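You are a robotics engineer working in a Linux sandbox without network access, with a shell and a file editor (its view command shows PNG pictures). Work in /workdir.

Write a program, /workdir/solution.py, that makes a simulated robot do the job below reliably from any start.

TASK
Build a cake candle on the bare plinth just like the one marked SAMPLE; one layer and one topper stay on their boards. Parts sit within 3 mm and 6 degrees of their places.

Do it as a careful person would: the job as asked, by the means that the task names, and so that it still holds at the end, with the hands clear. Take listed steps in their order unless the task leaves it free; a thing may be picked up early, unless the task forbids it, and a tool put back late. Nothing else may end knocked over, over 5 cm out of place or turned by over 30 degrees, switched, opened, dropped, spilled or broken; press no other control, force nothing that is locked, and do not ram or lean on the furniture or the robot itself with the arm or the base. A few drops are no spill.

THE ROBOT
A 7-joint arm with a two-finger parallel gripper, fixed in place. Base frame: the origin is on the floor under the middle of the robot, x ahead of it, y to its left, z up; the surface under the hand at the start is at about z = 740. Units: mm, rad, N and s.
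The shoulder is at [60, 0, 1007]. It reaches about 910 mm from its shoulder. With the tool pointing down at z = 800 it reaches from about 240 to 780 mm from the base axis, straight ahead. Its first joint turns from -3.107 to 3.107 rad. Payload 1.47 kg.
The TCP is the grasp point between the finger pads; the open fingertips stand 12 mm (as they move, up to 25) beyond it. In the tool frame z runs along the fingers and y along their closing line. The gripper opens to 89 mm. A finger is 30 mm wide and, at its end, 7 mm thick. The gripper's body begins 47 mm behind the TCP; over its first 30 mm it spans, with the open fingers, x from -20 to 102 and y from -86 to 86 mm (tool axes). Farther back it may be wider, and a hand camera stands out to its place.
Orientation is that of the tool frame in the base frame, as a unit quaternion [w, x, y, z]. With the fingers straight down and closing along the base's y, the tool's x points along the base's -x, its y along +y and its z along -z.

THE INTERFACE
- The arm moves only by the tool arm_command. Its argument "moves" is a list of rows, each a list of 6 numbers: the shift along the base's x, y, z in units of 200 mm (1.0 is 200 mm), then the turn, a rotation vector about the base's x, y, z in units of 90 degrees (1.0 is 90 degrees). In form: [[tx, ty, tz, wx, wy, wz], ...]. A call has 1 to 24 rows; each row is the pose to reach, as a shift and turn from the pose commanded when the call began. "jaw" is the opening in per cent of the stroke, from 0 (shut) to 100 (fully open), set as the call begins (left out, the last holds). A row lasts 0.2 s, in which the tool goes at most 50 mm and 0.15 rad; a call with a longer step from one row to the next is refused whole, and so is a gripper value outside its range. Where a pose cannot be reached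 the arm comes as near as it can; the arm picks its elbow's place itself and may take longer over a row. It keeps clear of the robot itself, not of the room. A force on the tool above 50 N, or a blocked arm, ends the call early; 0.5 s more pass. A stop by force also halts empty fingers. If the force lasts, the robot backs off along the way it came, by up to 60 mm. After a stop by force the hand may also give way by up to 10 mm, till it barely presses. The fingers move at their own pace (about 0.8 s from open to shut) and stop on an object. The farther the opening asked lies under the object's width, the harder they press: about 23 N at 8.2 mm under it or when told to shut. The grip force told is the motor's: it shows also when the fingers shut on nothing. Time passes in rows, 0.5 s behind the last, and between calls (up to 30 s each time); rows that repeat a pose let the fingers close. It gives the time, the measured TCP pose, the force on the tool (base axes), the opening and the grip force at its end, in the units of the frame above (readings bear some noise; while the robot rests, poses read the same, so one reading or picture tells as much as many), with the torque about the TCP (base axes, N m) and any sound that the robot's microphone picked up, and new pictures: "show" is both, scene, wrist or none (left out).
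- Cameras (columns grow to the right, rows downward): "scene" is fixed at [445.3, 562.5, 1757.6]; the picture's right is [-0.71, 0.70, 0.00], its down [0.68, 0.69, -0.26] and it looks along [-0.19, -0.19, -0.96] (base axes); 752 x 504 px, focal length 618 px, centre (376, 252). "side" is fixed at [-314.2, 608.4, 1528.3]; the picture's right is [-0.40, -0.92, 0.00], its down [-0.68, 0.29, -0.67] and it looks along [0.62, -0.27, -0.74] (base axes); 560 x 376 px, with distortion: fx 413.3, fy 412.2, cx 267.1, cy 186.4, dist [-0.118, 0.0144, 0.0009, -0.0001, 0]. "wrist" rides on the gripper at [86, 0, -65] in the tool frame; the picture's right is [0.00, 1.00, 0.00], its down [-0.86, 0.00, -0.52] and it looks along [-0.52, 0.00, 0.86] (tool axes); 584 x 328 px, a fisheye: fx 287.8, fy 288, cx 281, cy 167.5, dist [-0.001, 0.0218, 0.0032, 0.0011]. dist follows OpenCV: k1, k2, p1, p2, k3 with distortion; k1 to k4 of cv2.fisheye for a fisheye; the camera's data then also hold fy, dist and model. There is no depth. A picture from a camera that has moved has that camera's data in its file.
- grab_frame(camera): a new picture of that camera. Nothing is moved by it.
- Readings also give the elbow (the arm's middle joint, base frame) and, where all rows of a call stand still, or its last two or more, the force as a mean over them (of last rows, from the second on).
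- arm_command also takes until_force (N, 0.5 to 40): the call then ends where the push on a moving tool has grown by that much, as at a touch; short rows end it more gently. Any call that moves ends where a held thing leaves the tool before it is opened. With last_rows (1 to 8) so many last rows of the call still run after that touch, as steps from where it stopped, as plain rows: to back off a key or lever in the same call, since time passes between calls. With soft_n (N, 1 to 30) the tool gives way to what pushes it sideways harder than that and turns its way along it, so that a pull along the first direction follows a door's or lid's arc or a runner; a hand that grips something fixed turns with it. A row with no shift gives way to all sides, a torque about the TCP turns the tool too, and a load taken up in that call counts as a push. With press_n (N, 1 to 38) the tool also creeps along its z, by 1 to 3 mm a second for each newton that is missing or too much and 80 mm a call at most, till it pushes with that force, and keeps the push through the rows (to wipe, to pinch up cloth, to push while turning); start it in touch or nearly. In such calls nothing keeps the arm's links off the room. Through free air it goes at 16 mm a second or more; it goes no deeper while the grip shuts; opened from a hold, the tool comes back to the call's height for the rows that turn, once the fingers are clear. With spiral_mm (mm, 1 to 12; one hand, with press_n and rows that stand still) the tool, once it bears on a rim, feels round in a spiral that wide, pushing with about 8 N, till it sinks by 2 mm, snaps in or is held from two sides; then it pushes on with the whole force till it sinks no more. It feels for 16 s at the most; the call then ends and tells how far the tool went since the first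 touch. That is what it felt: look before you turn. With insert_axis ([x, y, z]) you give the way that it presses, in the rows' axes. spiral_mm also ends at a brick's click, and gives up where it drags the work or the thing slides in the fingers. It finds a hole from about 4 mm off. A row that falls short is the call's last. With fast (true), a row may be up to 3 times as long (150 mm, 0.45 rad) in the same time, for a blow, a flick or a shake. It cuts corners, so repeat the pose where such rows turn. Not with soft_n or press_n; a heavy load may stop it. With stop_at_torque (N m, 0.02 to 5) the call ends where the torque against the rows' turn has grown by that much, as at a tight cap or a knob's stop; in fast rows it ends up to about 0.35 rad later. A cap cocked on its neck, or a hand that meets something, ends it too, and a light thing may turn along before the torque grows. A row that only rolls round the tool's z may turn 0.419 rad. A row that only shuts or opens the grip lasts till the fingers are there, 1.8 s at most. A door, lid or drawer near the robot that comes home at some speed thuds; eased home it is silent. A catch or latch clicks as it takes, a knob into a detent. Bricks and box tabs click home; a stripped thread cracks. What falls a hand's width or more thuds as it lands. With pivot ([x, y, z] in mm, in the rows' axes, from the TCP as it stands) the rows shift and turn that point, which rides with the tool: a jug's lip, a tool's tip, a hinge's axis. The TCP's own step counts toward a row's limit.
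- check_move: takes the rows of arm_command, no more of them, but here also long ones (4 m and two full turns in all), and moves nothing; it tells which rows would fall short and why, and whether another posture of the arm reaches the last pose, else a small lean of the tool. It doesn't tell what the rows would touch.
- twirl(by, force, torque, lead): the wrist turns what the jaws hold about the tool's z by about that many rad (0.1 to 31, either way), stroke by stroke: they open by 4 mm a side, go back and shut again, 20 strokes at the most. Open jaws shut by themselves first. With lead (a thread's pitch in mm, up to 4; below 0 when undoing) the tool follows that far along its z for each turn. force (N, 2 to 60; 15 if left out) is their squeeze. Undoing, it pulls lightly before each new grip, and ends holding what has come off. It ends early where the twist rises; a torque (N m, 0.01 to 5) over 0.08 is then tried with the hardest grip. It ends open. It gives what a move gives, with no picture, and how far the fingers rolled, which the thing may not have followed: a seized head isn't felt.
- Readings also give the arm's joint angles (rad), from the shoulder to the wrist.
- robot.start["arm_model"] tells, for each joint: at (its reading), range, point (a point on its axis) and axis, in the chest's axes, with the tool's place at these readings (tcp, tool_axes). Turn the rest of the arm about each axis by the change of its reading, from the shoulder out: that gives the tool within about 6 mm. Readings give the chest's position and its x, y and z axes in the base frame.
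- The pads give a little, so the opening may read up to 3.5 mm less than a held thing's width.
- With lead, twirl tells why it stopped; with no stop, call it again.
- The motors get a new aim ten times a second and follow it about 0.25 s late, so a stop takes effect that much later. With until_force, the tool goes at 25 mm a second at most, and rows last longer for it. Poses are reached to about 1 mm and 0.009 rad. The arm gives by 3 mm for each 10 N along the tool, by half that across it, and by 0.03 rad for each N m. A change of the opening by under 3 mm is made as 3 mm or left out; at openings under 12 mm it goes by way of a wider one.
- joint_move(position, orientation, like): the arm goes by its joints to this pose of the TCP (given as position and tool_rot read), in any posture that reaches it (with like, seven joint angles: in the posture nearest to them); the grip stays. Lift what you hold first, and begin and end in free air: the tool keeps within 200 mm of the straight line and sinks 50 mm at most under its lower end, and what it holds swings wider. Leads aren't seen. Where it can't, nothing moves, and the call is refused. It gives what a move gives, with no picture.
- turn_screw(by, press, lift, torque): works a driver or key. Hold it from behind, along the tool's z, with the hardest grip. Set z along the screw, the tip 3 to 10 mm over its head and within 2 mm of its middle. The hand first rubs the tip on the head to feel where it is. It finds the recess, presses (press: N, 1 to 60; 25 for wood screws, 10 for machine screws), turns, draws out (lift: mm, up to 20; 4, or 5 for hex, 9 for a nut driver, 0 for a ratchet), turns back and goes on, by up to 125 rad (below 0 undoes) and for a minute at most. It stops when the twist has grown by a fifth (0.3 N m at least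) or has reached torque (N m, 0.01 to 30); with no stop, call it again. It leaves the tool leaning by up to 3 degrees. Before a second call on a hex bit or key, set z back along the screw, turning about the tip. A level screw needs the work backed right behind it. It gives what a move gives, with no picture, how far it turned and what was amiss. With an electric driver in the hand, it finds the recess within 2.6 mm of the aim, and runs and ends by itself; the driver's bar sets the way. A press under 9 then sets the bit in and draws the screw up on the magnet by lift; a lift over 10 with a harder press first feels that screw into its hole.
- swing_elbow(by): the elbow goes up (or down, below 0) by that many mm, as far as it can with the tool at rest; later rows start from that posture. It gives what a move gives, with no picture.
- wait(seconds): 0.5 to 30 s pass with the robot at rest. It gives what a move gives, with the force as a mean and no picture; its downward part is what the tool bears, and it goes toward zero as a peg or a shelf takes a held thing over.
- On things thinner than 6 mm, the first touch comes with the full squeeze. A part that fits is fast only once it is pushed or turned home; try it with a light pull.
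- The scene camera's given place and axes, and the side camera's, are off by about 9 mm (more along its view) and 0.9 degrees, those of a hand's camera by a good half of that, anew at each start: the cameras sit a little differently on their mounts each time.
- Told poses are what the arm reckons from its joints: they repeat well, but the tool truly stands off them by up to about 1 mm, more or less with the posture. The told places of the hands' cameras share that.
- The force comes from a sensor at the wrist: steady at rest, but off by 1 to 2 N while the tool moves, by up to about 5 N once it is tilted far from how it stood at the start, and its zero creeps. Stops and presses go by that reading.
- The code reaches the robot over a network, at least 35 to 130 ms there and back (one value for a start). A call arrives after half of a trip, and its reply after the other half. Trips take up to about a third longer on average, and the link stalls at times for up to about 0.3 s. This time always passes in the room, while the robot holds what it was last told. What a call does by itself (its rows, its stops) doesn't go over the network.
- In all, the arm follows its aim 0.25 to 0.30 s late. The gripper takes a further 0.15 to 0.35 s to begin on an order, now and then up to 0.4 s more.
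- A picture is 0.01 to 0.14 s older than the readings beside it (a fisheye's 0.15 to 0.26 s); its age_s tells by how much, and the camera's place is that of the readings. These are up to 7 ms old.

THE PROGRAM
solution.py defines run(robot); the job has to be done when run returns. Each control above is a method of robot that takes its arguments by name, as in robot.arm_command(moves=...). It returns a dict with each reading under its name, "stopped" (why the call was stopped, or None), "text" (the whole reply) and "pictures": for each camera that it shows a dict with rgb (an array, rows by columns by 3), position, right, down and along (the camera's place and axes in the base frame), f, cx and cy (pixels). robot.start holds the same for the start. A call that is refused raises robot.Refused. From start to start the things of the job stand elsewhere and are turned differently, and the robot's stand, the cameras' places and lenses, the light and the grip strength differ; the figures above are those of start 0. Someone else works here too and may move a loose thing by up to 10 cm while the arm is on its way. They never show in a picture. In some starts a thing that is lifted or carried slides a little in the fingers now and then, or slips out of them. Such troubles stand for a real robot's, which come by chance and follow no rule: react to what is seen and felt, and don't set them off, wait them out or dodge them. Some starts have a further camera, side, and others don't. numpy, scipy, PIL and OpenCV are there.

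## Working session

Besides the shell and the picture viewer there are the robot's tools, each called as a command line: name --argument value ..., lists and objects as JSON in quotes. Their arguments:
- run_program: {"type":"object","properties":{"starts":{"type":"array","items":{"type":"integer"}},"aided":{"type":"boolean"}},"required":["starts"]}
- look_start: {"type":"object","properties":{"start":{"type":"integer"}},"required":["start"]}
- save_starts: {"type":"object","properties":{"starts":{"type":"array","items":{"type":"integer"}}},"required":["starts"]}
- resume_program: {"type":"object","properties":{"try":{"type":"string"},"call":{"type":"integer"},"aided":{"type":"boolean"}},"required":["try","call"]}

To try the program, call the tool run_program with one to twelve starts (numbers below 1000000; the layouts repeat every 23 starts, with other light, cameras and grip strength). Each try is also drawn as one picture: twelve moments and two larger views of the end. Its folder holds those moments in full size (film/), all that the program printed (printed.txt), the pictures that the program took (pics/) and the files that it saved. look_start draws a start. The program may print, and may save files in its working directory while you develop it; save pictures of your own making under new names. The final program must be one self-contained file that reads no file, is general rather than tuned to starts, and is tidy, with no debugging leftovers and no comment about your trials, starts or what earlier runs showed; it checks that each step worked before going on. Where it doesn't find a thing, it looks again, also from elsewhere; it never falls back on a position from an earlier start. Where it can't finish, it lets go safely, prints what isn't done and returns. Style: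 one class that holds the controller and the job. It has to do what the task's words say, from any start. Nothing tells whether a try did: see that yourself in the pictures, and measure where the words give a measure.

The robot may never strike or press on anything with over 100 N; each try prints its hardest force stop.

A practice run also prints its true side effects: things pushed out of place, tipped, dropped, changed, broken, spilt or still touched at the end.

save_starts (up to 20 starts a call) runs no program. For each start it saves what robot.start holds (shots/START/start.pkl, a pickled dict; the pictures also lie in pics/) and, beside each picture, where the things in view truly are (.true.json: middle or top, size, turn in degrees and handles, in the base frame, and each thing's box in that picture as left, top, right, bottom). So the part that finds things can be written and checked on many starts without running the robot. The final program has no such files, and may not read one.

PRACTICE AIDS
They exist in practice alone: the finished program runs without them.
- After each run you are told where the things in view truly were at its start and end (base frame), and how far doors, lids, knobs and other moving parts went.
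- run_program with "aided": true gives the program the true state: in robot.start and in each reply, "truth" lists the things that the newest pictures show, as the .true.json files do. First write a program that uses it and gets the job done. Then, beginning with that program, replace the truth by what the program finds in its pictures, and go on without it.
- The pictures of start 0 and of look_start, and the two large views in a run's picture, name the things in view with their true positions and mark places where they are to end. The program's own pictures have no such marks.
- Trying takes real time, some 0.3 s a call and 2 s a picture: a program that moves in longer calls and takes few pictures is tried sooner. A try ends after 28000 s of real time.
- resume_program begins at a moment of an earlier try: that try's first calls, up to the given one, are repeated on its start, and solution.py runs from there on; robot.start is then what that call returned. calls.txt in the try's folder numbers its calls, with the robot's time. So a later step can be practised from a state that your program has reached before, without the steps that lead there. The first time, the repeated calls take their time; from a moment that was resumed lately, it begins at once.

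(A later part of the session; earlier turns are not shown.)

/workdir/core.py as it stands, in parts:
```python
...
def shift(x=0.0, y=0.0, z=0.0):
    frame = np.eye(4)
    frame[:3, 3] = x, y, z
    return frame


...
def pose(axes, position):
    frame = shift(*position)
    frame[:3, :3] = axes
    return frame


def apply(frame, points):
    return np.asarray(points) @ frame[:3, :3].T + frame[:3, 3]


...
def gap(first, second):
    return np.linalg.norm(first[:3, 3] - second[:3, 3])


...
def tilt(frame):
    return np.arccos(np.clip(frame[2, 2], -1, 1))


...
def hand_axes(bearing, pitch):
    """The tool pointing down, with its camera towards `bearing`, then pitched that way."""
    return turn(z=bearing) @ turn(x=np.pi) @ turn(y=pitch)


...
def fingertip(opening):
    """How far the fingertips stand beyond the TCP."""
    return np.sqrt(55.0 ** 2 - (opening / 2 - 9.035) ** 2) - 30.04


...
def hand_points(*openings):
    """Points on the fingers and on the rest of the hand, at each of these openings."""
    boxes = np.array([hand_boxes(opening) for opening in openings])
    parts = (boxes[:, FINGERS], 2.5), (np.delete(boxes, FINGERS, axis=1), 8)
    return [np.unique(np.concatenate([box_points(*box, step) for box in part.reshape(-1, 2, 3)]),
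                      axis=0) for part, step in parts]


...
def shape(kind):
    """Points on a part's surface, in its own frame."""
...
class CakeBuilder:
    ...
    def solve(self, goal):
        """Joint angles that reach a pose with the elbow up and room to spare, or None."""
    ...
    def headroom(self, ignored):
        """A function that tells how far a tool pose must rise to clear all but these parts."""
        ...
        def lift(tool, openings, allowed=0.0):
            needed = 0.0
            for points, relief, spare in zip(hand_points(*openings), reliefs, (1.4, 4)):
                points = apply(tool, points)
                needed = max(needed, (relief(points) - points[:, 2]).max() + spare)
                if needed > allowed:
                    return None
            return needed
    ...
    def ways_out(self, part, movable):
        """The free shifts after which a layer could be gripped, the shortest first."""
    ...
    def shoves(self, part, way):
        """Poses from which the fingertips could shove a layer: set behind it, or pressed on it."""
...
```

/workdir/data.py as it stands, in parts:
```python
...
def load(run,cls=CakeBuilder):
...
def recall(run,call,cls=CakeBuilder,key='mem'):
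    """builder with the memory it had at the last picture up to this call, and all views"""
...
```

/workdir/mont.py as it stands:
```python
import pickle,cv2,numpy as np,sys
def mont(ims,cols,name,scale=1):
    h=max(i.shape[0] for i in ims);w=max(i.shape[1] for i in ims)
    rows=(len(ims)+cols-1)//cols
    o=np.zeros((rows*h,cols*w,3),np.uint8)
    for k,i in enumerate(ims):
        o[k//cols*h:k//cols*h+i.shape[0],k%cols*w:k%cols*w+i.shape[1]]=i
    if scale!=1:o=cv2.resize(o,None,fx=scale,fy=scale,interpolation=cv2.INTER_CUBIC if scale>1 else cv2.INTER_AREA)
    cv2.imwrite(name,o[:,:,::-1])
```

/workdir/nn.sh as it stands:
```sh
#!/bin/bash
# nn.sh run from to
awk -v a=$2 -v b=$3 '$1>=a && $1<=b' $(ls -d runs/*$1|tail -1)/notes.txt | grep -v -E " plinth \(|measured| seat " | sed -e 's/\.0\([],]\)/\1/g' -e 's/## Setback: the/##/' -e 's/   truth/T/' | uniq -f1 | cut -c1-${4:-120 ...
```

```bash
cd /workdir && for s in 425 426 428 429 430 431; do echo == $s; grep -E "measured (yellow|white)|pick (yellow|white)|drag|aside" runs/033_start$s/notes.txt | cut -c1-110 | head -24; done; echo; ./nn.sh 033_start423 40 200 | head -50
```

```text
== 425
  55 aside cream [640.0, 140.0, 764.0] 0.0
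  66 drag brown [-78.0, -34.0, 0.0] 0.3 60 press [-6.0, -3.0, 36.0]
 122 measured yellow 0.86 ((0.86), (0.86), 1) [182.1, 646.4, 754.7]
 122 measured yellow 0.86 ((0.86), (0.86), 1) [182.1, 646.4, 754.7]
 122 pick yellow [-0.0, -0.0, 24.1] 0.0 
 139 measured yellow 0.86 ((0.86), (0.87), 2) [438.2, 579.8, 780.6]
 164 measured white 0.87 ((0.87), (0.88), 2) [246.7, 693.6, 752.9]
 164 measured white 0.4 ((0.25), (0.4), 10) [234.9, 709.7, 748.7]
 164 measured white 0.42 ((0.42), (0.46), 7) [218.8, 731.4, 751.2]
 164 pick white [-15.0, 0.0, 24.1] 0.0 
 181 measured white 0.86 ((0.86), (0.86), 1) [437.5, 579.9, 804.1]
 181 measured white 0.52 ((0.4), (0.52), 53) [444.2, 597.0, 796.7]
 181 measured white 0.44 ((0.3), (0.44), 66) [437.7, 631.4, 749.7]
 181 measured white 0.47 ((0.32), (0.47), 58) [463.0, 599.2, 748.1]
== 426
  57 aside pink [420.0, 300.0, 764.0] 0.0
  77 aside cream [598.0, 121.0, 767.0] 0.0
  87 drag brown [-71.0, -64.0, 0.0] 0.4 60 press [-7.0, -6.0, 37.0]
 145 measured yellow 0.88 ((0.83), (0.88), 9) [189.3, 616.9, 753.3]
 145 measured yellow 0.88 ((0.83), (0.88), 11) [189.6, 617.1, 753.5]
 145 pick yellow [0.0, 0.0, 25.6] 0.0 
 157 measured yellow 0.49 ((0.32), (0.49), 63) [193.2, 622.1, 757.4]
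 157 measured yellow 0.93 ((0.88), (0.93), 9) [204.1, 630.1, 753.2]
 157 pick yellow [-0.0, -0.0, 27.1] 0.0 
 192 measured yellow 0.83 ((0.83), (0.86), 6) [220.7, 645.4, 753.1]
 192 measured yellow 0.83 ((0.83), (0.86), 6) [220.7, 645.4, 753.1]
 192 drag yellow [-19.0, -16.0, 0.0] 0.0 60 press [-0.0, -0.0, 33.0]
 205 measured yellow 0.81 ((0.81), (0.83), 5) [204.1, 631.2, 753.8]
 205 measured yellow 0.81 ((0.81), (0.84), 6) [204.1, 631.2, 753.8]
 205 pick yellow [0.0, 0.0, 24.1] 0.0 
 222 measured yellow 0.84 ((0.84), (0.85), 7) [394.9, 515.7, 779.3]
 222 measured yellow 0.84 ((0.84), (0.85), 7) [394.9, 515.7, 779.3]
 247 measured white 0.91 ((0.91), (0.91), 1) [257.2, 681.0, 752.1]
 247 measured white 0.91 ((0.91), (0.91), 1) [257.2, 681.0, 752.1]
 247 measured white 0.3 ((0.22), (0.3), 40) [277.9, 671.1, 796.9]
 247 measured white 0.29 ((0.21), (0.29), 44) [257.2, 699.2, 807.4]
 247 pick white [-45.0, 0.0, 24.1] 0.0 
 266 measured white 0.89 ((0.89), (0.89), 1) [395.2, 515.5, 803.3]
 266 measured white 0.3 ((0.24), (0.3), 63) [390.9, 527.1, 809.1]
== 428
  47 drag brown [-56.0, 64.0, 0.0] 0.4 0  [45.0, -68.0, 32.0]
  58 drag brown [-13.0, -8.0, 0.0] 0.4 60  [31.0, 20.0, 29.0]
 115 measured yellow 0.84 ((0.84), (0.84), 4) [221.4, 534.8, 754.6]
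 115 measured yellow 0.84 ((0.84), (0.86), 5) [221.4, 534.8, 754.6]
 115 pick yellow [0.0, 0.0, 24.1] 0.0 
 133 measured yellow 0.84 ((0.84), (0.84), 3) [442.3, 395.6, 780.1]
 133 measured yellow 0.84 ((0.84), (0.84), 3) [442.3, 395.6, 780.1]
 158 measured white 0.9 ((0.9), (0.91), 3) [277.5, 592.4, 752.9]
 158 measured white 0.9 ((0.9), (0.91), 2) [277.5, 592.4, 752.9]
 158 measured white 0.41 ((0.35), (0.41), 29) [291.0, 584.4, 772.2]
 158 measured white 0.42 ((0.33), (0.42), 29) [263.7, 600.5, 772.7]
 158 measured white 0.33 ((0.26), (0.33), 43) [282.7, 598.4, 801.3]
 158 pick white [-0.0, 0.0, 24.1] 0.0 
 176 measured white 0.87 ((0.87), (0.87), 0) [442.5, 395.2, 803.5]
 176 measured white 0.47 ((0.32), (0.47), 40) [442.0, 394.8, 814.3]
 176 measured white 0.5 ((0.42), (0.5), 38) [457.3, 412.9, 786.7]
 176 measured white 0.87 ((0.87), (0.87), 0) [442.5, 395.2, 803.5]
 176 measured white 0.45 ((0.32), (0.45), 41) [442.4, 395.4, 809.2]
== 429
 127 measured yellow 0.89 ((0.83), (0.89), 11) [196.9, 609.2, 753.5]
 127 measured yellow 0.89 ((0.83), (0.89), 9) [196.7, 609.0, 753.7]
 127 pick yellow [-0.0, 0.0, 25.6] 0.0 
 139 measured yellow 0.91 ((0.91), (0.93), 6) [195.5, 605.8, 754.6]
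 139 measured yellow 0.91 ((0.91), (0.92), 1) [195.5, 605.8, 754.6]
 139 pick yellow [0.0, 0.0, 24.1] 0.0 
 156 measured yellow 0.81 ((0.81), (0.83), 8) [410.7, 543.7, 780.5]
 156 measured yellow 0.81 ((0.81), (0.83), 8) [410.7, 543.7, 780.5]
 192 measured white 0.93 ((0.93), (0.93), 1) [247.7, 668.2, 752.6]
 192 measured white 0.93 ((0.93), (0.93), 1) [247.7, 668.2, 752.6]
 192 measured white 0.41 ((0.41), (0.44), 28) [257.3, 660.0, 773.1]
 192 measured white 0.44 ((0.39), (0.44), 29) [235.4, 673.6, 774.0]
 192 measured white 0.42 ((0.36), (0.42), 44) [253.5, 675.2, 805.0]
 192 pick white [0.0, 0.0, 24.1] 0.0 
 211 measured white 0.86 ((0.86), (0.86), 1) [410.9, 543.9, 803.8]
 211 measured white 0.74 ((0.74), (0.75), 1) [431.2, 560.2, 803.5]
 211 measured white 0.49 ((0.39), (0.49), 61) [443.1, 586.1, 790.4]
== 430
  87 measured yellow 0.85 ((0.81), (0.85), 15) [140.7, 596.9, 753.7]
  87 measured yellow 0.85 ((0.81), (0.85), 18) [141.0, 597.1, 753.3]
  87 pick yellow [0.0, -2.3, 28.5] 0.12 
  98 measured yellow 0.5 ((0.34), (0.5), 63) [141.5, 601.4, 756.5]
  98 measured yellow 0.9 ((0.9), (0.92), 9) [151.2, 609.9, 754.5]
  98 drag yellow [-11.0, -11.0, 0.0] 0.0 60 press [0.0, 0.0, 33.0]
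 112 measured yellow 0.92 ((0.92), (0.92), 1) [140.9, 599.0, 754.6]
 112 measured yellow 0.92 ((0.92), (0.93), 3) [140.9, 599.0, 754.6]
 112 pick yellow [0.0, 0.0, 24.1] 0.0 
 130 measured yellow 0.83 ((0.83), (0.85), 5) [380.6, 498.8, 779.4]
 130 measured yellow 0.83 ((0.83), (0.85), 5) [380.5, 498.8, 779.4]
 155 measured white 0.9 ((0.9), (0.9), 4) [190.8, 655.9, 752.9]
 155 measured white 0.9 ((0.9), (0.9), 4) [190.8, 655.9, 752.9]
 155 measured white 0.39 ((0.32), (0.39), 24) [196.3, 647.2, 766.7]
 155 measured white 0.33 ((0.26), (0.33), 44) [174.3, 655.7, 808.7]
 155 pick white [0.0, -0.0, 24.1] 0.0 
 172 measured white 0.84 ((0.84), (0.84), 2) [380.4, 497.9, 803.8]
 172 measured white 0.84 ((0.84), (0.84), 2) [380.4, 497.9, 803.8]
 172 measured white 0.37 ((0.25), (0.37), 33) [372.9, 509.8, 795.2]
 172 measured white 0.39 ((0.35), (0.39), 22) [381.0, 509.3, 815.1]
 172 measured white 0.69 ((0.69), (0.7), 3) [374.4, 523.2, 804.1]
== 431
  45 drag brown [-103.0, 71.0, 0.0] 0.5 0  [59.0, -57.0, 32.0]
 166 measured yellow 0.82 ((0.82), (0.85), 5) [255.8, 660.8, 753.6]
 166 measured yellow 0.82 ((0.82), (0.85), 5) [255.8, 660.8, 753.6]
 166 pick yellow [-0.0, -0.0, 24.1] 0.0 
 183 measured yellow 0.82 ((0.82), (0.83), 5) [417.4, 518.6, 779.2]
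 183 measured yellow 0.82 ((0.82), (0.83), 2) [417.4, 518.6, 779.2]
 208 measured white 0.93 ((0.93), (0.93), 0) [313.9, 715.9, 753.1]
 208 measured white 0.93 ((0.93), (0.93), 0) [313.9, 715.9, 753.1]
 208 measured white 0.32 ((0.32), (0.35), 66) [266.3, 756.9, 726.4]
 208 pick white [50.8, 0.0, 27.7] 0.3 
 225 measured white 0.88 ((0.88), (0.89), 1) [417.4, 517.7, 803.3]
 225 measured white 0.51 ((0.42), (0.51), 54) [429.8, 531.1, 789.9]
 225 measured white 0.54 ((0.34), (0.54), 71) [423.5, 548.9, 750.3]
 225 measured white 0.48 ((0.39), (0.48), 61) [418.2, 537.6, 816.5]
 225 measured white 0.49 ((0.44), (0.49), 55) [413.4, 548.5, 791.5]

  46 pick brown [15, 0, 24.1] 0.0 
  49 close brown 0.74 [-0.2, 0.7, 0]
  57 pick brown [-15, 0, 24.1] 0.0 
  60 close brown 0.72 [-0.5, 0.4, 0]
  67 thread [0, 0, 0] 19.9
  78 pick pink [-0, -0, 24.1] 0.0 
  81 close pink 0.84 [-0.7, 0.4, 0]
  89 pick pink [0, 0, 24.1] 0.0 
  92 close pink 0.87 [-0.5, 0.6, 0]
 101 pick pink [0, 0, 24.1] 0.0 
 104 close pink 0.87 [-0.3, 0.3, 0]
 138 pick pink [-0, -0, 24.1] 0.0 
 141 close pink 0.87 [-0.3, 0.3, 0]
 148 thread [0, 0, 0] 7.9
 159 pick yellow [-0, -0, 24.1] 0.0 
 162 close yellow 0.8 [0.1, -0.1, 0]
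 169 thread [0, 0, 0] 0.0
 180 pick cream [0, 0, 24.1] 0.0 
 183 close cream 0.85 [-0.9, 0.6, 0]
 191 pick cream [0, 0, 24.1] 0.0 
 194 close cream 0.83 [-0.8, 0.5, 0]
```

```bash
cd /workdir && for s in 024_start310 024_start311 022_start244 022_start247 033_start425 033_start426 033_start428 033_start431; do echo == $s; grep -E "pick brown|drag|aside" runs/$s/notes.txt | cut -c1-110 | head -8; done; sed -n 1,60p data.py; grep -n "" runs/033_start423/calls.txt 2>/dev/null | sed -n 103,112p | cut -c1-200
```

```text
== 024_start310
  55 aside cream [640.0, 140.0, 765.0] 0.0
  66 drag brown [-78.0, -35.0, 0.0] 0.55 hook [34.0, 15.0, 24.0]
  77 pick brown [0.0, 0.0, 24.1] 0.0 
== 024_start311
  68 aside pink [420.0, 300.0, 765.0] 0.0
  89 aside cream [574.0, 135.0, 765.0] 0.0
  99 drag brown [-71.0, -64.0, 0.0] 0.6 hook [26.0, 24.0, 24.0]
 110 pick brown [0.0, 0.0, 24.1] 0.0 
== 022_start244
  62 aside cream [700.0, 100.0, 765.0] 0.0
  72 drag brown [-56.0, -33.0, 0.0] 0.4 hook [33.0, 20.0, 23.0]
  83 pick brown [0.0, 0.0, 24.1] 0.0 
== 022_start247
  59 aside cream [680.0, 120.0, 765.0] 0.0
  69 drag brown [-61.0, -59.0, 0.0] 0.55 hook [27.0, 26.0, 24.0]
  80 pick brown [-0.0, -0.0, 24.1] 0.0 
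 164 drag white [-47.0, -45.0, 0.0] 0.45 hook [27.0, 26.0, 23.0]
== 033_start425
  55 aside cream [640.0, 140.0, 764.0] 0.0
  66 drag brown [-78.0, -34.0, 0.0] 0.3 60 press [-6.0, -3.0, 36.0]
  80 pick brown [0.0, 0.0, 24.1] 0.0 
== 033_start426
  57 aside pink [420.0, 300.0, 764.0] 0.0
  77 aside cream [598.0, 121.0, 767.0] 0.0
  87 drag brown [-71.0, -64.0, 0.0] 0.4 60 press [-7.0, -6.0, 37.0]
 102 pick brown [-45.0, 2.3, 28.5] 0.12 
 192 drag yellow [-19.0, -16.0, 0.0] 0.0 60 press [-0.0, -0.0, 33.0]
== 033_start428
  47 drag brown [-56.0, 64.0, 0.0] 0.4 0  [45.0, -68.0, 32.0]
  58 drag brown [-13.0, -8.0, 0.0] 0.4 60  [31.0, 20.0, 29.0]
  70 pick brown [30.0, 1.5, 21.5] 0.12 
== 033_start431
  45 drag brown [-103.0, 71.0, 0.0] 0.5 0  [59.0, -57.0, 32.0]
  75 pick brown [-2.3, 1.8, 23.8] 0.19 
import pickle,glob,importlib,numpy as np,cv2,time
from core import *
from mont import mont
np.set_printoptions(suppress=True,precision=2,linewidth=170)
class Fake:
    class Refused(Exception): pass
    def grab_frame(s,camera): return s.reply
def load(run,cls=CakeBuilder):
    L=pickle.load(open(glob.glob(f'runs/{run}/log.pkl')[0],'rb'))
    f=Fake(); f.start=L[0]['reply']; b=cls(f); V=[]; K={}
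    for i,e in enumerate(L):
        r=e['reply']
        if 'tool_rot' in r: b.state=r
        for t in r.get('truth',[]):
            n=t['name']
            if n=='cream swirl':
                n=next((k for k in K if k.startswith('sw') and np.linalg.norm(np.subtract(K[k]['centre'],t['centre']))<150),'sw%d'%sum(k.startswith('sw') for k in K))
            K[n]=t
        if e['call']=='grab_frame':
            f.reply=r; v=b.photograph(); v.tag=e['tag']; v.rgb=r['pictures']['wrist']['rgb']; v.truth=dict(K); v.raw=r.get('truth',[]); v.call=i; v.state=b.state; V.append(v)
    return b,V,K
def rgb(c):
    l,a,bb=np.moveaxis(np.nan_to_num(c,nan=-3),-1,0); g=l-(a+bb)/3
    return np.clip(np.exp(np.stack([g+a,g,g+bb],-1))*150,0,255).astype(np.uint8)
def err(P,t,dz=0):
    return np.r_[P[:3,3]+[0,0,dz]-t['centre'],(np.degrees(heading(P))-t['yaw']+90)%180-90]
R9=sorted(p[5:] for p in glob.glob('runs/009_*'))
def prep(run,verbose=False,cls=CakeBuilder):
    b,V,K=load(run,cls); S=[v for v in V if v.tag=='survey']; t=time.time()
    b.table_colour=np.median(np.concatenate([v.image[40:210:4,100:-100:4].reshape(-1,3) for v in S]),0)
    import os
    if os.path.exists(f'runs/{run}/cal.pkl') and not verbose:
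        b.mount,b.plinth=pickle.load(open(f'runs/{run}/cal.pkl','rb')); b.table=b.plinth[2,3]-16; return b,V,K
    sc,P=b.find_plinth(S); m0=b.mount; C=[v for v in V if v.tag=='calib']
    T=b.calibrate(C+S,P); W=b.find_wicks(C,T); d=offset(m0,b.mount)
    if verbose: print(run[-3:],np.round(sc,2),err(P,K['cake plinth'],35).round(),d[0].round(1),np.degrees(d[1]).round(1),np.round(b.dbg,2),err(W,K['cake plinth'],35),round(time.time()-t,1))
    b.plinth=W; b.table=W[2,3]-16; pickle.dump((b.mount,W),open(f'runs/{run}/cal.pkl','wb'))
    return b,V,K
R10=sorted(p[5:] for p in glob.glob('runs/010_*'))
def crop(b,v,c,span=50,res=0.3,axis=None):
    eye=(v.tool@b.mount)[:3,3]; d=(c-eye)/np.linalg.norm(c-eye); u=(v.tool@b.mount)[:3,0]; u=u-d*(u@d); u/=np.linalg.norm(u); w=np.cross(d,u)
    g=grid(np.arange(-span/2,span/2,res),np.arange(-span/2,span/2,res)); return rgb(b.colours(v,c+g[...,:1]*w+g[...,1:]*u))
def dropped(V):
    for i,v in enumerate(V):
        if v.tag.startswith('drop0:'):
            n=v.tag[6:]; name='cream swirl' if n[:2]=='sw' else n
            if i+2>=len(V) or not V[i+1].tag.startswith('drop:'): continue
            mid=np.mean([(w.tool[:3,3]+40*direction(heading(w.tool))) for w in V[i+1:i+3]],0)
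            t=min([t for t in V[i+2].raw if t['name']==name],key=lambda t:np.linalg.norm((t['centre']-mid)[:2]))
            yield name,t,V[i+1:i+3]
def recall(run,call,cls=CakeBuilder,key='mem'):
    """builder with the memory it had at the last picture up to this call, and all views"""
    run=glob.glob('runs/*'+run)[-1][5:]; b,V,K=load(run,cls); L=pickle.load(open(f'runs/{run}/log.pkl','rb'))
    i=max(i for i,e in enumerate(L[:call+1]) if key in e)
    b.bare=L[0].get('bare')
    for k,v in pickle.loads(L[i][key]).items(): setattr(b,k,v)
    b.granite=L[0].get('granite'); b.state=[e['reply'] for e in L[:call+1] if 'tool_rot' in e['reply']][-1]; b.note=print
    return b,{v.call:v for v in V},L

def replay(b,V,first):
103:103 193.1 s arm_command
104:104 193.2 s grab_frame
105:105 195.9 s arm_command
106:106 198.3 s arm_command
107:107 199.7 s arm_command
108:108 200.7 s arm_command
109:109 204.1 s arm_command
110:110 204.2 s grab_frame
111:111 206.3 s arm_command
112:112 206.4 s grab_frame
```

```bash
cd /workdir && for s in 426 428 431; do echo == $s; awk '$1>=43 && $1<=105' runs/033_start$s/notes.txt | grep -v " plinth" | grep -v -E "measured \w+ 0\.[0-5]" | uniq -f1 | cut -c1-110 | head -22; done; python3 - <<'E'
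import pickle,numpy as np
L=pickle.load(open('/workdir/runs/033_start423/log.pkl','rb'))
for i in range(82,116):
    e=L[i]; r=e['reply']
    if 'position' in r: print(i,e['call'],np.round(r['position']),r['gripper_width'],r['stopped'],np.round(r['contact_force'],1))
E
```

```text
== 426
  47 measured brown 0.83 ((0.83), (0.85), 5) [733.8, 426.6, 752.0]
  47 seat brown [-312.8, -155.5, -4.0, 6.9]
  51 measured pink 0.94 ((0.94), (0.93), 1) [615.3, 319.1, 752.5]
  51 pick pink [-0.0, 0.0, 24.1] 0.0 
  54 close pink 0.9 [-0.7, 0.6, 0.0]
  57 aside pink [420.0, 300.0, 764.0] 0.0
  67 measured brown 0.85 ((0.85), (0.86), 5) [733.8, 426.5, 752.2]
  67 seat brown [-312.9, -155.4, -4.0, 7.0]
  71 measured cream 0.92 ((0.92), (0.92), 1) [674.7, 373.0, 753.2]
  71 pick cream [2.7, 0.0, 26.9] 0.15 
  74 close cream 0.83 [0.7, -0.5, 0.0]
  77 aside cream [598.0, 121.0, 767.0] 0.0
  87 measured brown 0.84 ((0.84), (0.85), 4) [734.2, 426.2, 752.2]
  87 seat brown [-313.4, -155.4, -4.0, 6.9]
  87 drag brown [-71.0, -64.0, 0.0] 0.4 60 press [-7.0, -6.0, 37.0]
  90 close brown 0.83 [-0.2, 0.0, 0.0]
 102 measured brown 0.83 ((0.83), (0.83), 2) [701.8, 390.5, 752.6]
 102 seat brown [-312.4, -107.2, -4.0, 21.3]
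 102 pick brown [-45.0, 2.3, 28.5] 0.12 
 105 close brown 0.81 [0.0, 0.6, 0.0]
== 428
  47 measured brown 0.83 ((0.83), (0.83), 5) [751.8, 329.7, 752.7]
  47 measured brown 0.83 ((0.83), (0.83), 6) [751.8, 329.7, 752.7]
  47 seat brown [-252.6, -190.3, -4.0, 11.1]
  47 drag brown [-56.0, 64.0, 0.0] 0.4 0  [45.0, -68.0, 32.0]
  50 close brown 0.82 [-0.2, 0.3, 0.0]
  58 measured brown 0.85 ((0.85), (0.87), 1) [701.0, 393.6, 751.6]
  58 measured brown 0.88 ((0.88), (0.88), 1) [701.6, 393.8, 751.7]
  58 seat brown [-171.2, -194.7, -4.0, 8.1]
  58 drag brown [-13.0, -8.0, 0.0] 0.4 60  [31.0, 20.0, 29.0]
  61 close brown 0.76 [-0.5, 0.2, 0.0]
  70 measured brown 0.82 ((0.82), (0.85), 7) [688.6, 384.1, 753.6]
  70 seat brown [-170.0, -178.6, -4.0, 8.4]
  70 pick brown [30.0, 1.5, 21.5] 0.12 
  73 close brown 0.77 [-0.1, 1.1, 0.0]
  82 thread [0.0, 0.0, 0.0] 22.4
  90 measured brown 0.86 ((0.86), (0.86), 0) [441.6, 395.1, 755.5]
  90 measured brown 0.86 ((0.86), (0.86), 1) [441.6, 395.1, 755.5]
  90 seat brown [0.9, 0.1, 0.0, 0.2]
  94 measured pink 0.9 ((0.9), (0.9), 3) [613.7, 249.5, 752.1]
  94 seat pink [-222.2, -32.5, -16.0, 11.1]
  94 pick pink [0.0, 0.0, 24.1] 0.0 
  97 close pink 0.89 [-0.2, 0.4, 0.0]
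== 431
  45 measured brown 0.84 ((0.84), (0.86), 8) [722.4, 425.7, 750.7]
  45 seat brown [-274.2, -161.9, -4.0, 1.0]
  45 drag brown [-103.0, 71.0, 0.0] 0.5 0  [59.0, -57.0, 32.0]
  48 close brown 0.87 [-0.0, 0.4, 0.0]
  56 measured brown 0.88 ((0.74), (0.88), 9) [639.5, 493.7, 749.2]
  56 seat brown [-168.0, -147.0, -6.6, 9.2]
  60 measured cream 0.92 ((0.92), (0.92), 1) [664.5, 371.0, 753.9]
  60 pick cream [0.0, 0.0, 24.1] 0.0 
  63 close cream 0.88 [-0.3, 0.2, 0.0]
  71 measured cream 0.92 ((0.92), (0.92), 1) [665.8, 371.6, 752.1]
  75 measured brown 0.82 ((0.7), (0.82), 12) [640.6, 494.9, 748.6]
  75 measured brown 0.82 ((0.7), (0.82), 11) [640.5, 494.8, 748.6]
  75 seat brown [-167.9, -148.6, -7.3, 11.5]
  75 pick brown [-2.3, 1.8, 23.8] 0.19 
  78 close brown 0.73 [0.8, 0.3, 0.0]
  85 thread [0.0, 0.0, 0.0] 23.6
  93 measured brown 0.81 ((0.81), (0.81), 9) [417.0, 518.2, 754.6]
  93 measured brown 0.81 ((0.81), (0.81), 10) [417.0, 518.2, 754.6]
  93 seat brown [0.8, -0.5, -0.0, 0.7]
  97 measured pink 0.94 ((0.94), (0.94), 0) [606.7, 315.3, 752.8]
  97 seat pink [-277.0, -2.5, -16.0, 1.1]
  97 pick pink [-0.0, 0.0, 24.1] 0.0 
82 arm_command [593. 199. 776.] 64.0 None [ 0.3  0.  -0.6]
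83 arm_command [593. 200. 776.] 50.0 None [ 0.5 -0.1 -0.5]
84 arm_command [593. 200. 821.] 36.0 stopped in row 3: the held thing left the tool; the commanded pose is now the measured one [ 0.4 -0.1 -0.6]
85 arm_command [593. 199. 877.] 0.0 None [ 0.3 -0.1 -0.9]
86 arm_command [600. 168. 889.] 88.9 None [ 0.7  0.1 -0.3]
88 arm_command [491. 218. 882.] 88.9 None [ 1.3  0.5 -0.1]
90 arm_command [594. 199. 878.] 64.0 None [ 0.2  0.3 -0.6]
91 arm_command [593. 199. 821.] 64.0 None [ 0.6  0.1 -0.5]
93 arm_command [593. 199. 776.] 64.0 None [ 0.2 -0.1 -0.5]
94 arm_command [593. 199. 777.] 50.0 None [-0.4 -0.2  0.9]
95 arm_command [594. 200. 821.] 37.4 stopped in row 3: the held thing left the tool; the commanded pose is now the measured one [ 0.8 -0.3 -0.4]
96 arm_command [593. 200. 828.] 0.0 stopped in row 1: the held thing left the tool; the commanded pose is now the measured one [ 0.1 -0.5 -0.5]
97 arm_command [593. 200. 878.] 0.0 None [ 0.  -0.3 -0.2]
98 arm_command [520. 238. 888.] 88.9 None [ 1.1  0.6 -0.3]
100 arm_command [552. 119. 884.] 88.9 None [ 0.8  0.5 -0.4]
102 arm_command [594. 198. 877.] 64.0 None [ 0.4  0.1 -0.3]
103 arm_command [594. 199. 821.] 64.0 None [ 0.6  0.1 -0.2]
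105 arm_command [594. 199. 777.] 64.0 None [ 0.1 -0.3 -0.3]
106 arm_command [594. 199. 777.] 50.0 None [ 0.3 -0.1 -0.3]
107 arm_command [594. 200. 821.] 36.4 stopped in row 3: the held thing left the tool; the commanded pose is now the measured one [ 0.4  0.  -0.6]
108 arm_command [594. 200. 878.] 0.0 None [ 0.4 -0.5 -0.2]
109 arm_command [400. 120. 951.] 88.9 None [ 1.1  0.7 -0.5]
111 arm_command [288. 280. 951.] 88.9 None [ 1.1  0.7 -0.4]
113 arm_command [108. 357. 951.] 88.9 None [ 0.2  0.7 -1. ]
115 arm_command [123. 467. 960.] 88.9 None [ 0.1  0.7 -0.7]
```

```bash
cd /workdir && sed -n '/def way_out/,/def let_go/p' src_v3/s7.py | sed -n '/def way_out/,/# ------/p;/def make_room/,/def let_go/p'; cat dry.py; sed -n 1,40p t57.py
```

```text
    def way_out(self, part, movable):
        """The shortest free shift after which a layer could be gripped; or None."""
        relief, lift = self.relief(2, [part, *movable]), self.headroom([part, *movable])
        points, table = apply(part.pose, shape(part.kind)[::3]), outline(self.bare.data)
        passable = np.maximum(relief(points), points[:, 2].min() + 3)
        flat = shift(*points.mean(0)[:2]) @ turn(z=heading(part.pose))

        def suits(way):
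            ground = relief(apply(shift(*way) @ flat, shape(part.kind)))
            moved = Record(kind=part.kind, pose=shift(*way[:2], ground.max()) @ flat)
            return (np.mean(ground > ground.max() - 1) > 0.8
                    and distance_to(table, [moved.pose[:3, 3]]) < 0
                    and next(self.holds(moved, lift, risk=1.4), None))

        for guide, length, angle in itertools.product(
                (flat, self.plinth, *self.boards), range(15, 180, 10), np.arange(4) * np.pi / 2):
            out = direction(heading(guide) + angle)
            swept = points + np.arange(length, 0, -5)[:, None, None] * out
            if np.all(relief(swept) <= passable) and all(suits(out * (length - s)) for s in (0, 10)):
                return out * length
        return None

    # ---------------------------------------------------------------- handling
    def make_room(self, part):
        """Drags a layer that is hemmed in or too far away to where the fingers can take it."""
        cloud = apply(part.pose, shape(part.kind))
        for movable in ([], self.needed(part)):
            way = self.way_out(part, movable) if part.kind in LAYERS else None
            if way is not None:
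                break
        if way is not None and not movable:
            self.drag(part, way)
        elif not self.clear(cloud if way is None else np.r_[cloud, cloud + way], part):
            raise Setback(f"the {part.kind} part cannot be gripped")

    def drag(self, part, way):
        """Draws a layer along with spread fingertips: set behind it, or else pressed on it."""
        cloud, ahead = apply(part.pose, shape(part.kind)), way / np.linalg.norm(way)
        middle, spread = cloud.mean(0), 20 if abs(ahead @ part.pose[:3, 0]) > 0.7 else 60
        hooks, presses = [], []
        for pitch, side in itertools.product(np.arange(0, 0.75, 0.05), (-1, 1)):
            hand = hand_axes(np.arctan2(*side * ahead[1::-1]), pitch) @ shift(15, 0, -fingertip(spread))
            for behind in range(2, 40, 2):
                corner = middle + ahead * (((cloud - middle) @ ahead).min() - behind)
                hooks.append((behind, shift(*corner[:2], cloud[:, 2].min() + 4) @ hand))
            for back in (15, 5, -5):
                corner = middle - back * side * ahead
                under = np.abs((cloud - corner) @ ahead * side - 15) < 15
                if under.any():
                    presses.append(shift(*corner[:2], cloud[under, 2].max()) @ hand)
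        lift, lift_over = self.headroom([]), self.headroom([part])

        def free(touch):
            return (all(lift_over(shift(*way * share) @ touch, (spread,)) is not None
                        for share in np.linspace(0, 1, 5))
                    and all(self.solve(shift(z=rise) @ touch) is not None for rise in (0, APPROACH)))

        hook = next((tool for _, tool in hooks
                     if lift(shift(*1.5 * ahead) @ tool, (spread,)) is not None and free(tool)), None)
        touch = hook if hook is not None else next(filter(free, presses), None)
        if touch is None:
            raise Setback(f"the {part.kind} part is out of reach")
        self.note("drag", part.kind, way.round(), round(np.pi - tilt(touch), 2), "hook" * (hook is not None), (touch[:3, 3] - middle).round())
        self.travel(shift(z=APPROACH) @ touch, spread)
        if not self.still_there(part):
            raise Setback(f"the {part.kind} part has been moved")
        if self.move(touch, pace=8, until_force=3) > 5:
            raise Setback(f"something is in the way at the {part.kind} part")
        if hook is not None:
            self.move(shift(*way + 4 * ahead) @ touch, pace=8, until_force=TOUCH)
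        else:
            strokes = int(np.linalg.norm(way) / 30) + 1
            for stroke in [np.zeros(3)] + [way / strokes] * strokes:
                self.move(shift(*stroke) @ self.tool, pace=1.5, settle=3, press_n=TOUCH,
                          insert_axis=[0, 0, -1])
        part.pose = shift(*(self.tool - touch)[:2, 3]) @ part.pose
        self.move(shift(*15 * UP - 3 * ahead) @ self.tool, settle=0)

    def let_go(self):
from data import *
import core
class Dry(CakeBuilder):
    _t=None; verbose=True
    @property
    def tool(s): return CakeBuilder.tool.fget(s) if s._t is None else s._t
    def travel(s,goal,opening=None):
        if s.solve(s.within_reach(s.raised(goal))) is None or s.solve(goal) is None: raise Setback('unreachable')
        s._t=goal
    def move(s,*g,**o): s._t=g[-1]; return 0
    def command(s,p,**o): s._t=p[-1]
    def set_opening(s,o): s.state=dict(s.state,gripper_width=s._w if o==0 else o)
    def plan(s,*a):
        h=super().plan(*a)
        if h: s._w=h.width
        return h
    def still_there(s,p): return True
    def inspect(s,p): return True
    def watch_plinth(s,g): pass
    def lower(s,goal,slide=0,force=0): s._t=goal; return 0
    def rise(s): pass
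    def take_stock(s,w=None): raise Setback('stock')
    def drag(s,part,way):
        super().drag(part,way)
        P=apply(part.pose,shape(part.kind)); c=P.mean(0); part.pose=shift(*c[:2])@turn(z=heading(part.pose))
        part.pose[2,3]=s.relief(0,[part])(apply(part.pose,shape(part.kind))).max()
    def dry(s,steps=None,tries=6):
        s.held=None
        for st in steps or [x for x in s.steps if not x.done]:
            for k in range(tries):
                try:
                    if s.work_on(st): break
                except Setback as e: s.note('SETBACK',e); return False
            else: s.note('LOOP'); return False
        return True
def quiet(b):
    b.notes=[]
    b.note=lambda *w: b.notes.append(' '.join(map(str,w))) if w[0] not in('seat','lowered') else None
# toppers close against the plinth
from t30 import *
def case3(seed):
    rng=np.random.default_rng(seed); run=RUNS[seed%len(RUNS)]; start,mems,bare=B[run]
    f=Fake(); f.start=start; b=Dry(f); n=int(rng.integers(5,10))
    for k,v in pickle.loads(mems[n]).items(): setattr(b,k,v)
    for q in b.parts: q.dropped=False
    b.bare=bare; quiet(b); st=b.steps[n]; p=[q for q in b.parts if q.kind==st.kind][0]; P=shape(p.kind)
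    ground=b.relief(0,[p]); O=outline(b.cake_clouds()[0]); out=direction(b.bearing(b.plinth[:3,3]))
    for _ in range(10000):
        t=rng.choice([0 if p.kind=='swirl' else RESTING_TILTS[p.kind][0],*RESTING_TILTS[p.kind]])
        att=turn(z=rng.uniform(0,6.28)*(t>0))@turn(x=np.radians(t))
        T=b.plinth@shift(rng.uniform(-115,115),rng.uniform(-70,70))@att; C=apply(T,P); g=ground(C)
        if g.max()>b.table+5 or distance_to(O,C[::3])>5 or (T-b.plinth)[:3,3]@out>30: continue
        T[2,3]+=g.max()-C[:,2].min(); p.pose=T; break
    where=apply(np.linalg.inv(b.plinth),T[:3,3]).round(); t0=time.time()
    try: ok=b.dry([st],8)
    except Exception as e: ok=False; b.notes.append(repr(e))
    return seed,ok,run[-3:],p.kind,where,round(np.degrees(tilt(T))),round(time.time()-t0),b.notes
if __name__=='__main__':
    a,z=map(int,sys.argv[1:3])
    with mp.Pool(2) as pool: R=pool.map(case3,range(a,z),1)
    print(sum(r[1] for r in R),len(R),'time',np.percentile([r[6] for r in R],[50,90,100]),'actions',np.bincount([sum(n.startswith(('pick','drag')) for n in r[7]) for r in R]))
    for r in R:
        if not r[1]: print(*r[:7],' | '.join(r[7])[:60])
```

```bash
cd /workdir && cat > t69.py <<'E'
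from data import *
import sys
for run,call in (('033_start425',66),('033_start426',87),('033_start428',47),('033_start431',45)):
    b,V,L=recall(run,call,key='mem2'); part=[p for p in b.parts if p.kind=='brown'][0]
    print(run,part.pose[:3,3].round())
    t=time.time()
    for k,way in zip(range(3),b.ways_out(part,[])):
        print('  way',way.round(),[(round(np.pi-tilt(s.tool),2),s.spread,s.pressed) for _,s in zip(range(3),b.shoves(part,way))],round(time.time()-t))
    if run[-3:] in('425','426'):
        way=next(b.ways_out(part,[])); cloud=apply(part.pose,shape('brown')); ahead=way/np.linalg.norm(way); middle=cloud.mean(0); lift=b.headroom([part])
        for pitch in np.arange(0.4,0.8,0.05):
            bearing=np.arctan2(*ahead[1::-1])+np.pi; spread=60
            tool=shift(*middle)@hand_axes(bearing,pitch)@shift(15,0,-fingertip(spread))
            hand=apply(tool,np.concatenate(hand_points(spread))); front=(hand[hand[:,2]<cloud[:,2].max()+2]@ahead).max()
            tool=shift(*ahead*((cloud@ahead).min()-front-3))@tool
            print('   ',round(pitch,2),(tool[:3,3]-middle).round(),[(lift(shift(z=r)@tool,(spread,)),b.solve(shift(z=r)@tool) is not None) for r in(-2,1)])
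E
python3 t69.py
```

```text
033_start425 [740. 399. 752.]
  way [-78. -34.   0.] [(np.float64(0.3), 60, True), (np.float64(0.4), 60, True), (np.float64(0.4), 60, True)] 4
  way [-71. -47.   0.] [(np.float64(0.3), 60, True), (np.float64(0.4), 60, True), (np.float64(0.4), 60, True)] 4
  way [-67. -52.   0.] [(np.float64(0.3), 60, True), (np.float64(0.4), 60, True), (np.float64(0.4), 60, True)] 5
    0.4 [33. 15. 25.] [(0.0, False), (0.0, False)]
    0.45 [32. 14. 25.] [(0.0, False), (0.0, False)]
    0.5 [32. 14. 25.] [(0.0, True), (0.0, True)]
    0.55 [32. 14. 26.] [(0.0, True), (0.0, True)]
    0.6 [31. 14. 26.] [(0.0, True), (0.0, True)]
    0.65 [30. 13. 26.] [(0.0, True), (0.0, True)]
    0.7 [29. 13. 26.] [(0.0, False), (0.0, False)]
    0.75 [28. 13. 25.] [(0.0, False), (0.0, False)]
033_start426 [734. 426. 752.]
  way [-71. -64.   0.] [(np.float64(0.4), 60, True), (np.float64(0.4), 60, True)] 4
  way [-62. -72.   0.] [(np.float64(0.4), 60, True), (np.float64(0.4), 60, True), (np.float64(0.5), 60, True)] 4
  way [-71. -64.   0.] [(np.float64(0.4), 60, True), (np.float64(0.4), 60, True)] 5
    0.4 [27. 24. 25.] [(0.0, False), (0.0, False)]
    0.45 [26. 24. 25.] [(0.0, False), (0.0, False)]
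    0.5 [26. 23. 25.] [(0.0, False), (0.0, False)]
    0.55 [26. 23. 26.] [(0.0, True), (0.0, True)]
    0.6 [25. 23. 26.] [(0.0, True), (0.0, True)]
    0.65 [25. 22. 26.] [(0.0, True), (0.0, True)]
    0.7 [24. 21. 26.] [(0.0, False), (0.0, False)]
    0.75 [23. 21. 25.] [(0.0, False), (0.0, False)]
033_start428 [752. 330. 752.]
  way [-56.  64.   0.] [(np.float64(0.4), 0, False), (np.float64(0.4), 0, False), (np.float64(0.4), 0, False)] 22
  way [-61.  59.   0.] [(np.float64(0.4), 0, False), (np.float64(0.4), 0, False), (np.float64(0.4), 0, False)] 24
  way [-76.  87.   0.] [(np.float64(0.4), 0, False), (np.float64(0.4), 0, False), (np.float64(0.4), 0, False)] 31
033_start431 [722. 426. 752.]
  way [-103.   71.    0.] [(np.float64(0.5), 0, False), (np.float64(0.5), 0, False), (np.float64(0.6), 0, False)] 36
  way [-111.   77.    0.] [(np.float64(0.5), 0, False), (np.float64(0.5), 0, False), (np.float64(0.6), 0, False)] 38
  way [-119.   83.    0.] [(np.float64(0.5), 0, False), (np.float64(0.5), 0, False), (np.float64(0.6), 0, False)] 41
```

```bash
cd /workdir && cat > t69.py <<'E'
from data import *
import sys
for run,call in (('033_start425',66),('033_start426',87)):
    b,V,L=recall(run,call,key='mem2'); part=[p for p in b.parts if p.kind=='brown'][0]
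    way=next(b.ways_out(part,[])); cloud=apply(part.pose,shape('brown')); ahead=way/np.linalg.norm(way); middle=cloud.mean(0); lift=b.headroom([part])
    print([(p.kind,p.pose[:3,3].round()) for p in b.parts if gap(p.pose,part.pose)<260])
    for pitch in np.arange(0.5,0.7,0.05):
        bearing=np.arctan2(*ahead[1::-1])+np.pi; spread=60
        tool=shift(*middle)@hand_axes(bearing,pitch)@shift(15,0,-fingertip(spread))
        hand=apply(tool,np.concatenate(hand_points(spread))); front=(hand[hand[:,2]<cloud[:,2].max()+2]@ahead).max()
        tool=shift(*ahead*((cloud@ahead).min()-front-3))@tool
        path=[shift(*way*s)@tool for s in np.linspace(0,1,8)]
        print('   ',round(pitch,2),[lift(p,(spread,)) for p in path],[b.solve(p) is not None for p in path],b.solve(shift(z=45)@tool) is not None, b.solve(tool))
E
python3 t69.py
```

```text
[('brown', array([740., 399., 752.])), ('pink', array([593., 334., 752.])), ('heart', array([512., 356., 752.])), ('macaron', array([553., 259., 752.])), ('swirl', array([533., 308., 752.]))]
    0.5 [0.0, 0.0, 0.0, 0.0, 0.0, 0.0, 0.0, 0.0] [True, True, True, True, True, True, True, False] True [ 0.54  1.27  0.    0.74 -0.1   0.63  0.18]
    0.55 [0.0, 0.0, 0.0, 0.0, 0.0, 0.0, 0.0, 0.0] [True, True, True, True, True, False, False, False] True [ 0.53  1.23  0.    0.86 -0.12  0.51  0.21]
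    0.6 [0.0, 0.0, 0.0, 0.0, 0.0, 0.0, 0.0, 0.0] [True, True, False, False, False, False, False, False] True [ 0.53  1.19  0.    0.96 -0.16  0.4   0.25]
    0.65 [0.0, 0.0, 0.0, 0.0, 0.0, 0.0, 0.0, 0.0] [True, False, False, False, False, False, False, False] True [ 0.53  1.16  0.    1.04 -0.22  0.3   0.3 ]
[('brown', array([734., 426., 752.])), ('heart', array([532., 313., 752.])), ('macaron', array([600., 234., 752.])), ('swirl', array([568., 273., 752.]))]
    0.5 [0.0, 0.0, 0.0, 0.0, 0.0, 0.0, 0.0, 0.0] [False, True, True, True, True, True, True, True] False None
    0.55 [0.0, 0.0, 0.0, 0.0, 0.0, 0.0, 0.0, 0.0] [True, True, True, True, True, True, False, False] True [ 0.56  1.31  0.    0.69  0.16  0.6  -0.29]
    0.6 [0.0, 0.0, 0.0, 0.0, 0.0, 0.0, 0.0, 0.0] [True, True, True, False, False, False, False, False] True [ 0.56  1.25  0.    0.83  0.22  0.47 -0.34]
    0.65 [0.0, 0.0, 0.0, 0.0, 0.0, 0.0, 0.0, 0.0] [True, True, False, False, False, False, False, False] True [ 0.56  1.22  0.    0.92  0.29  0.37 -0.4 ]
```

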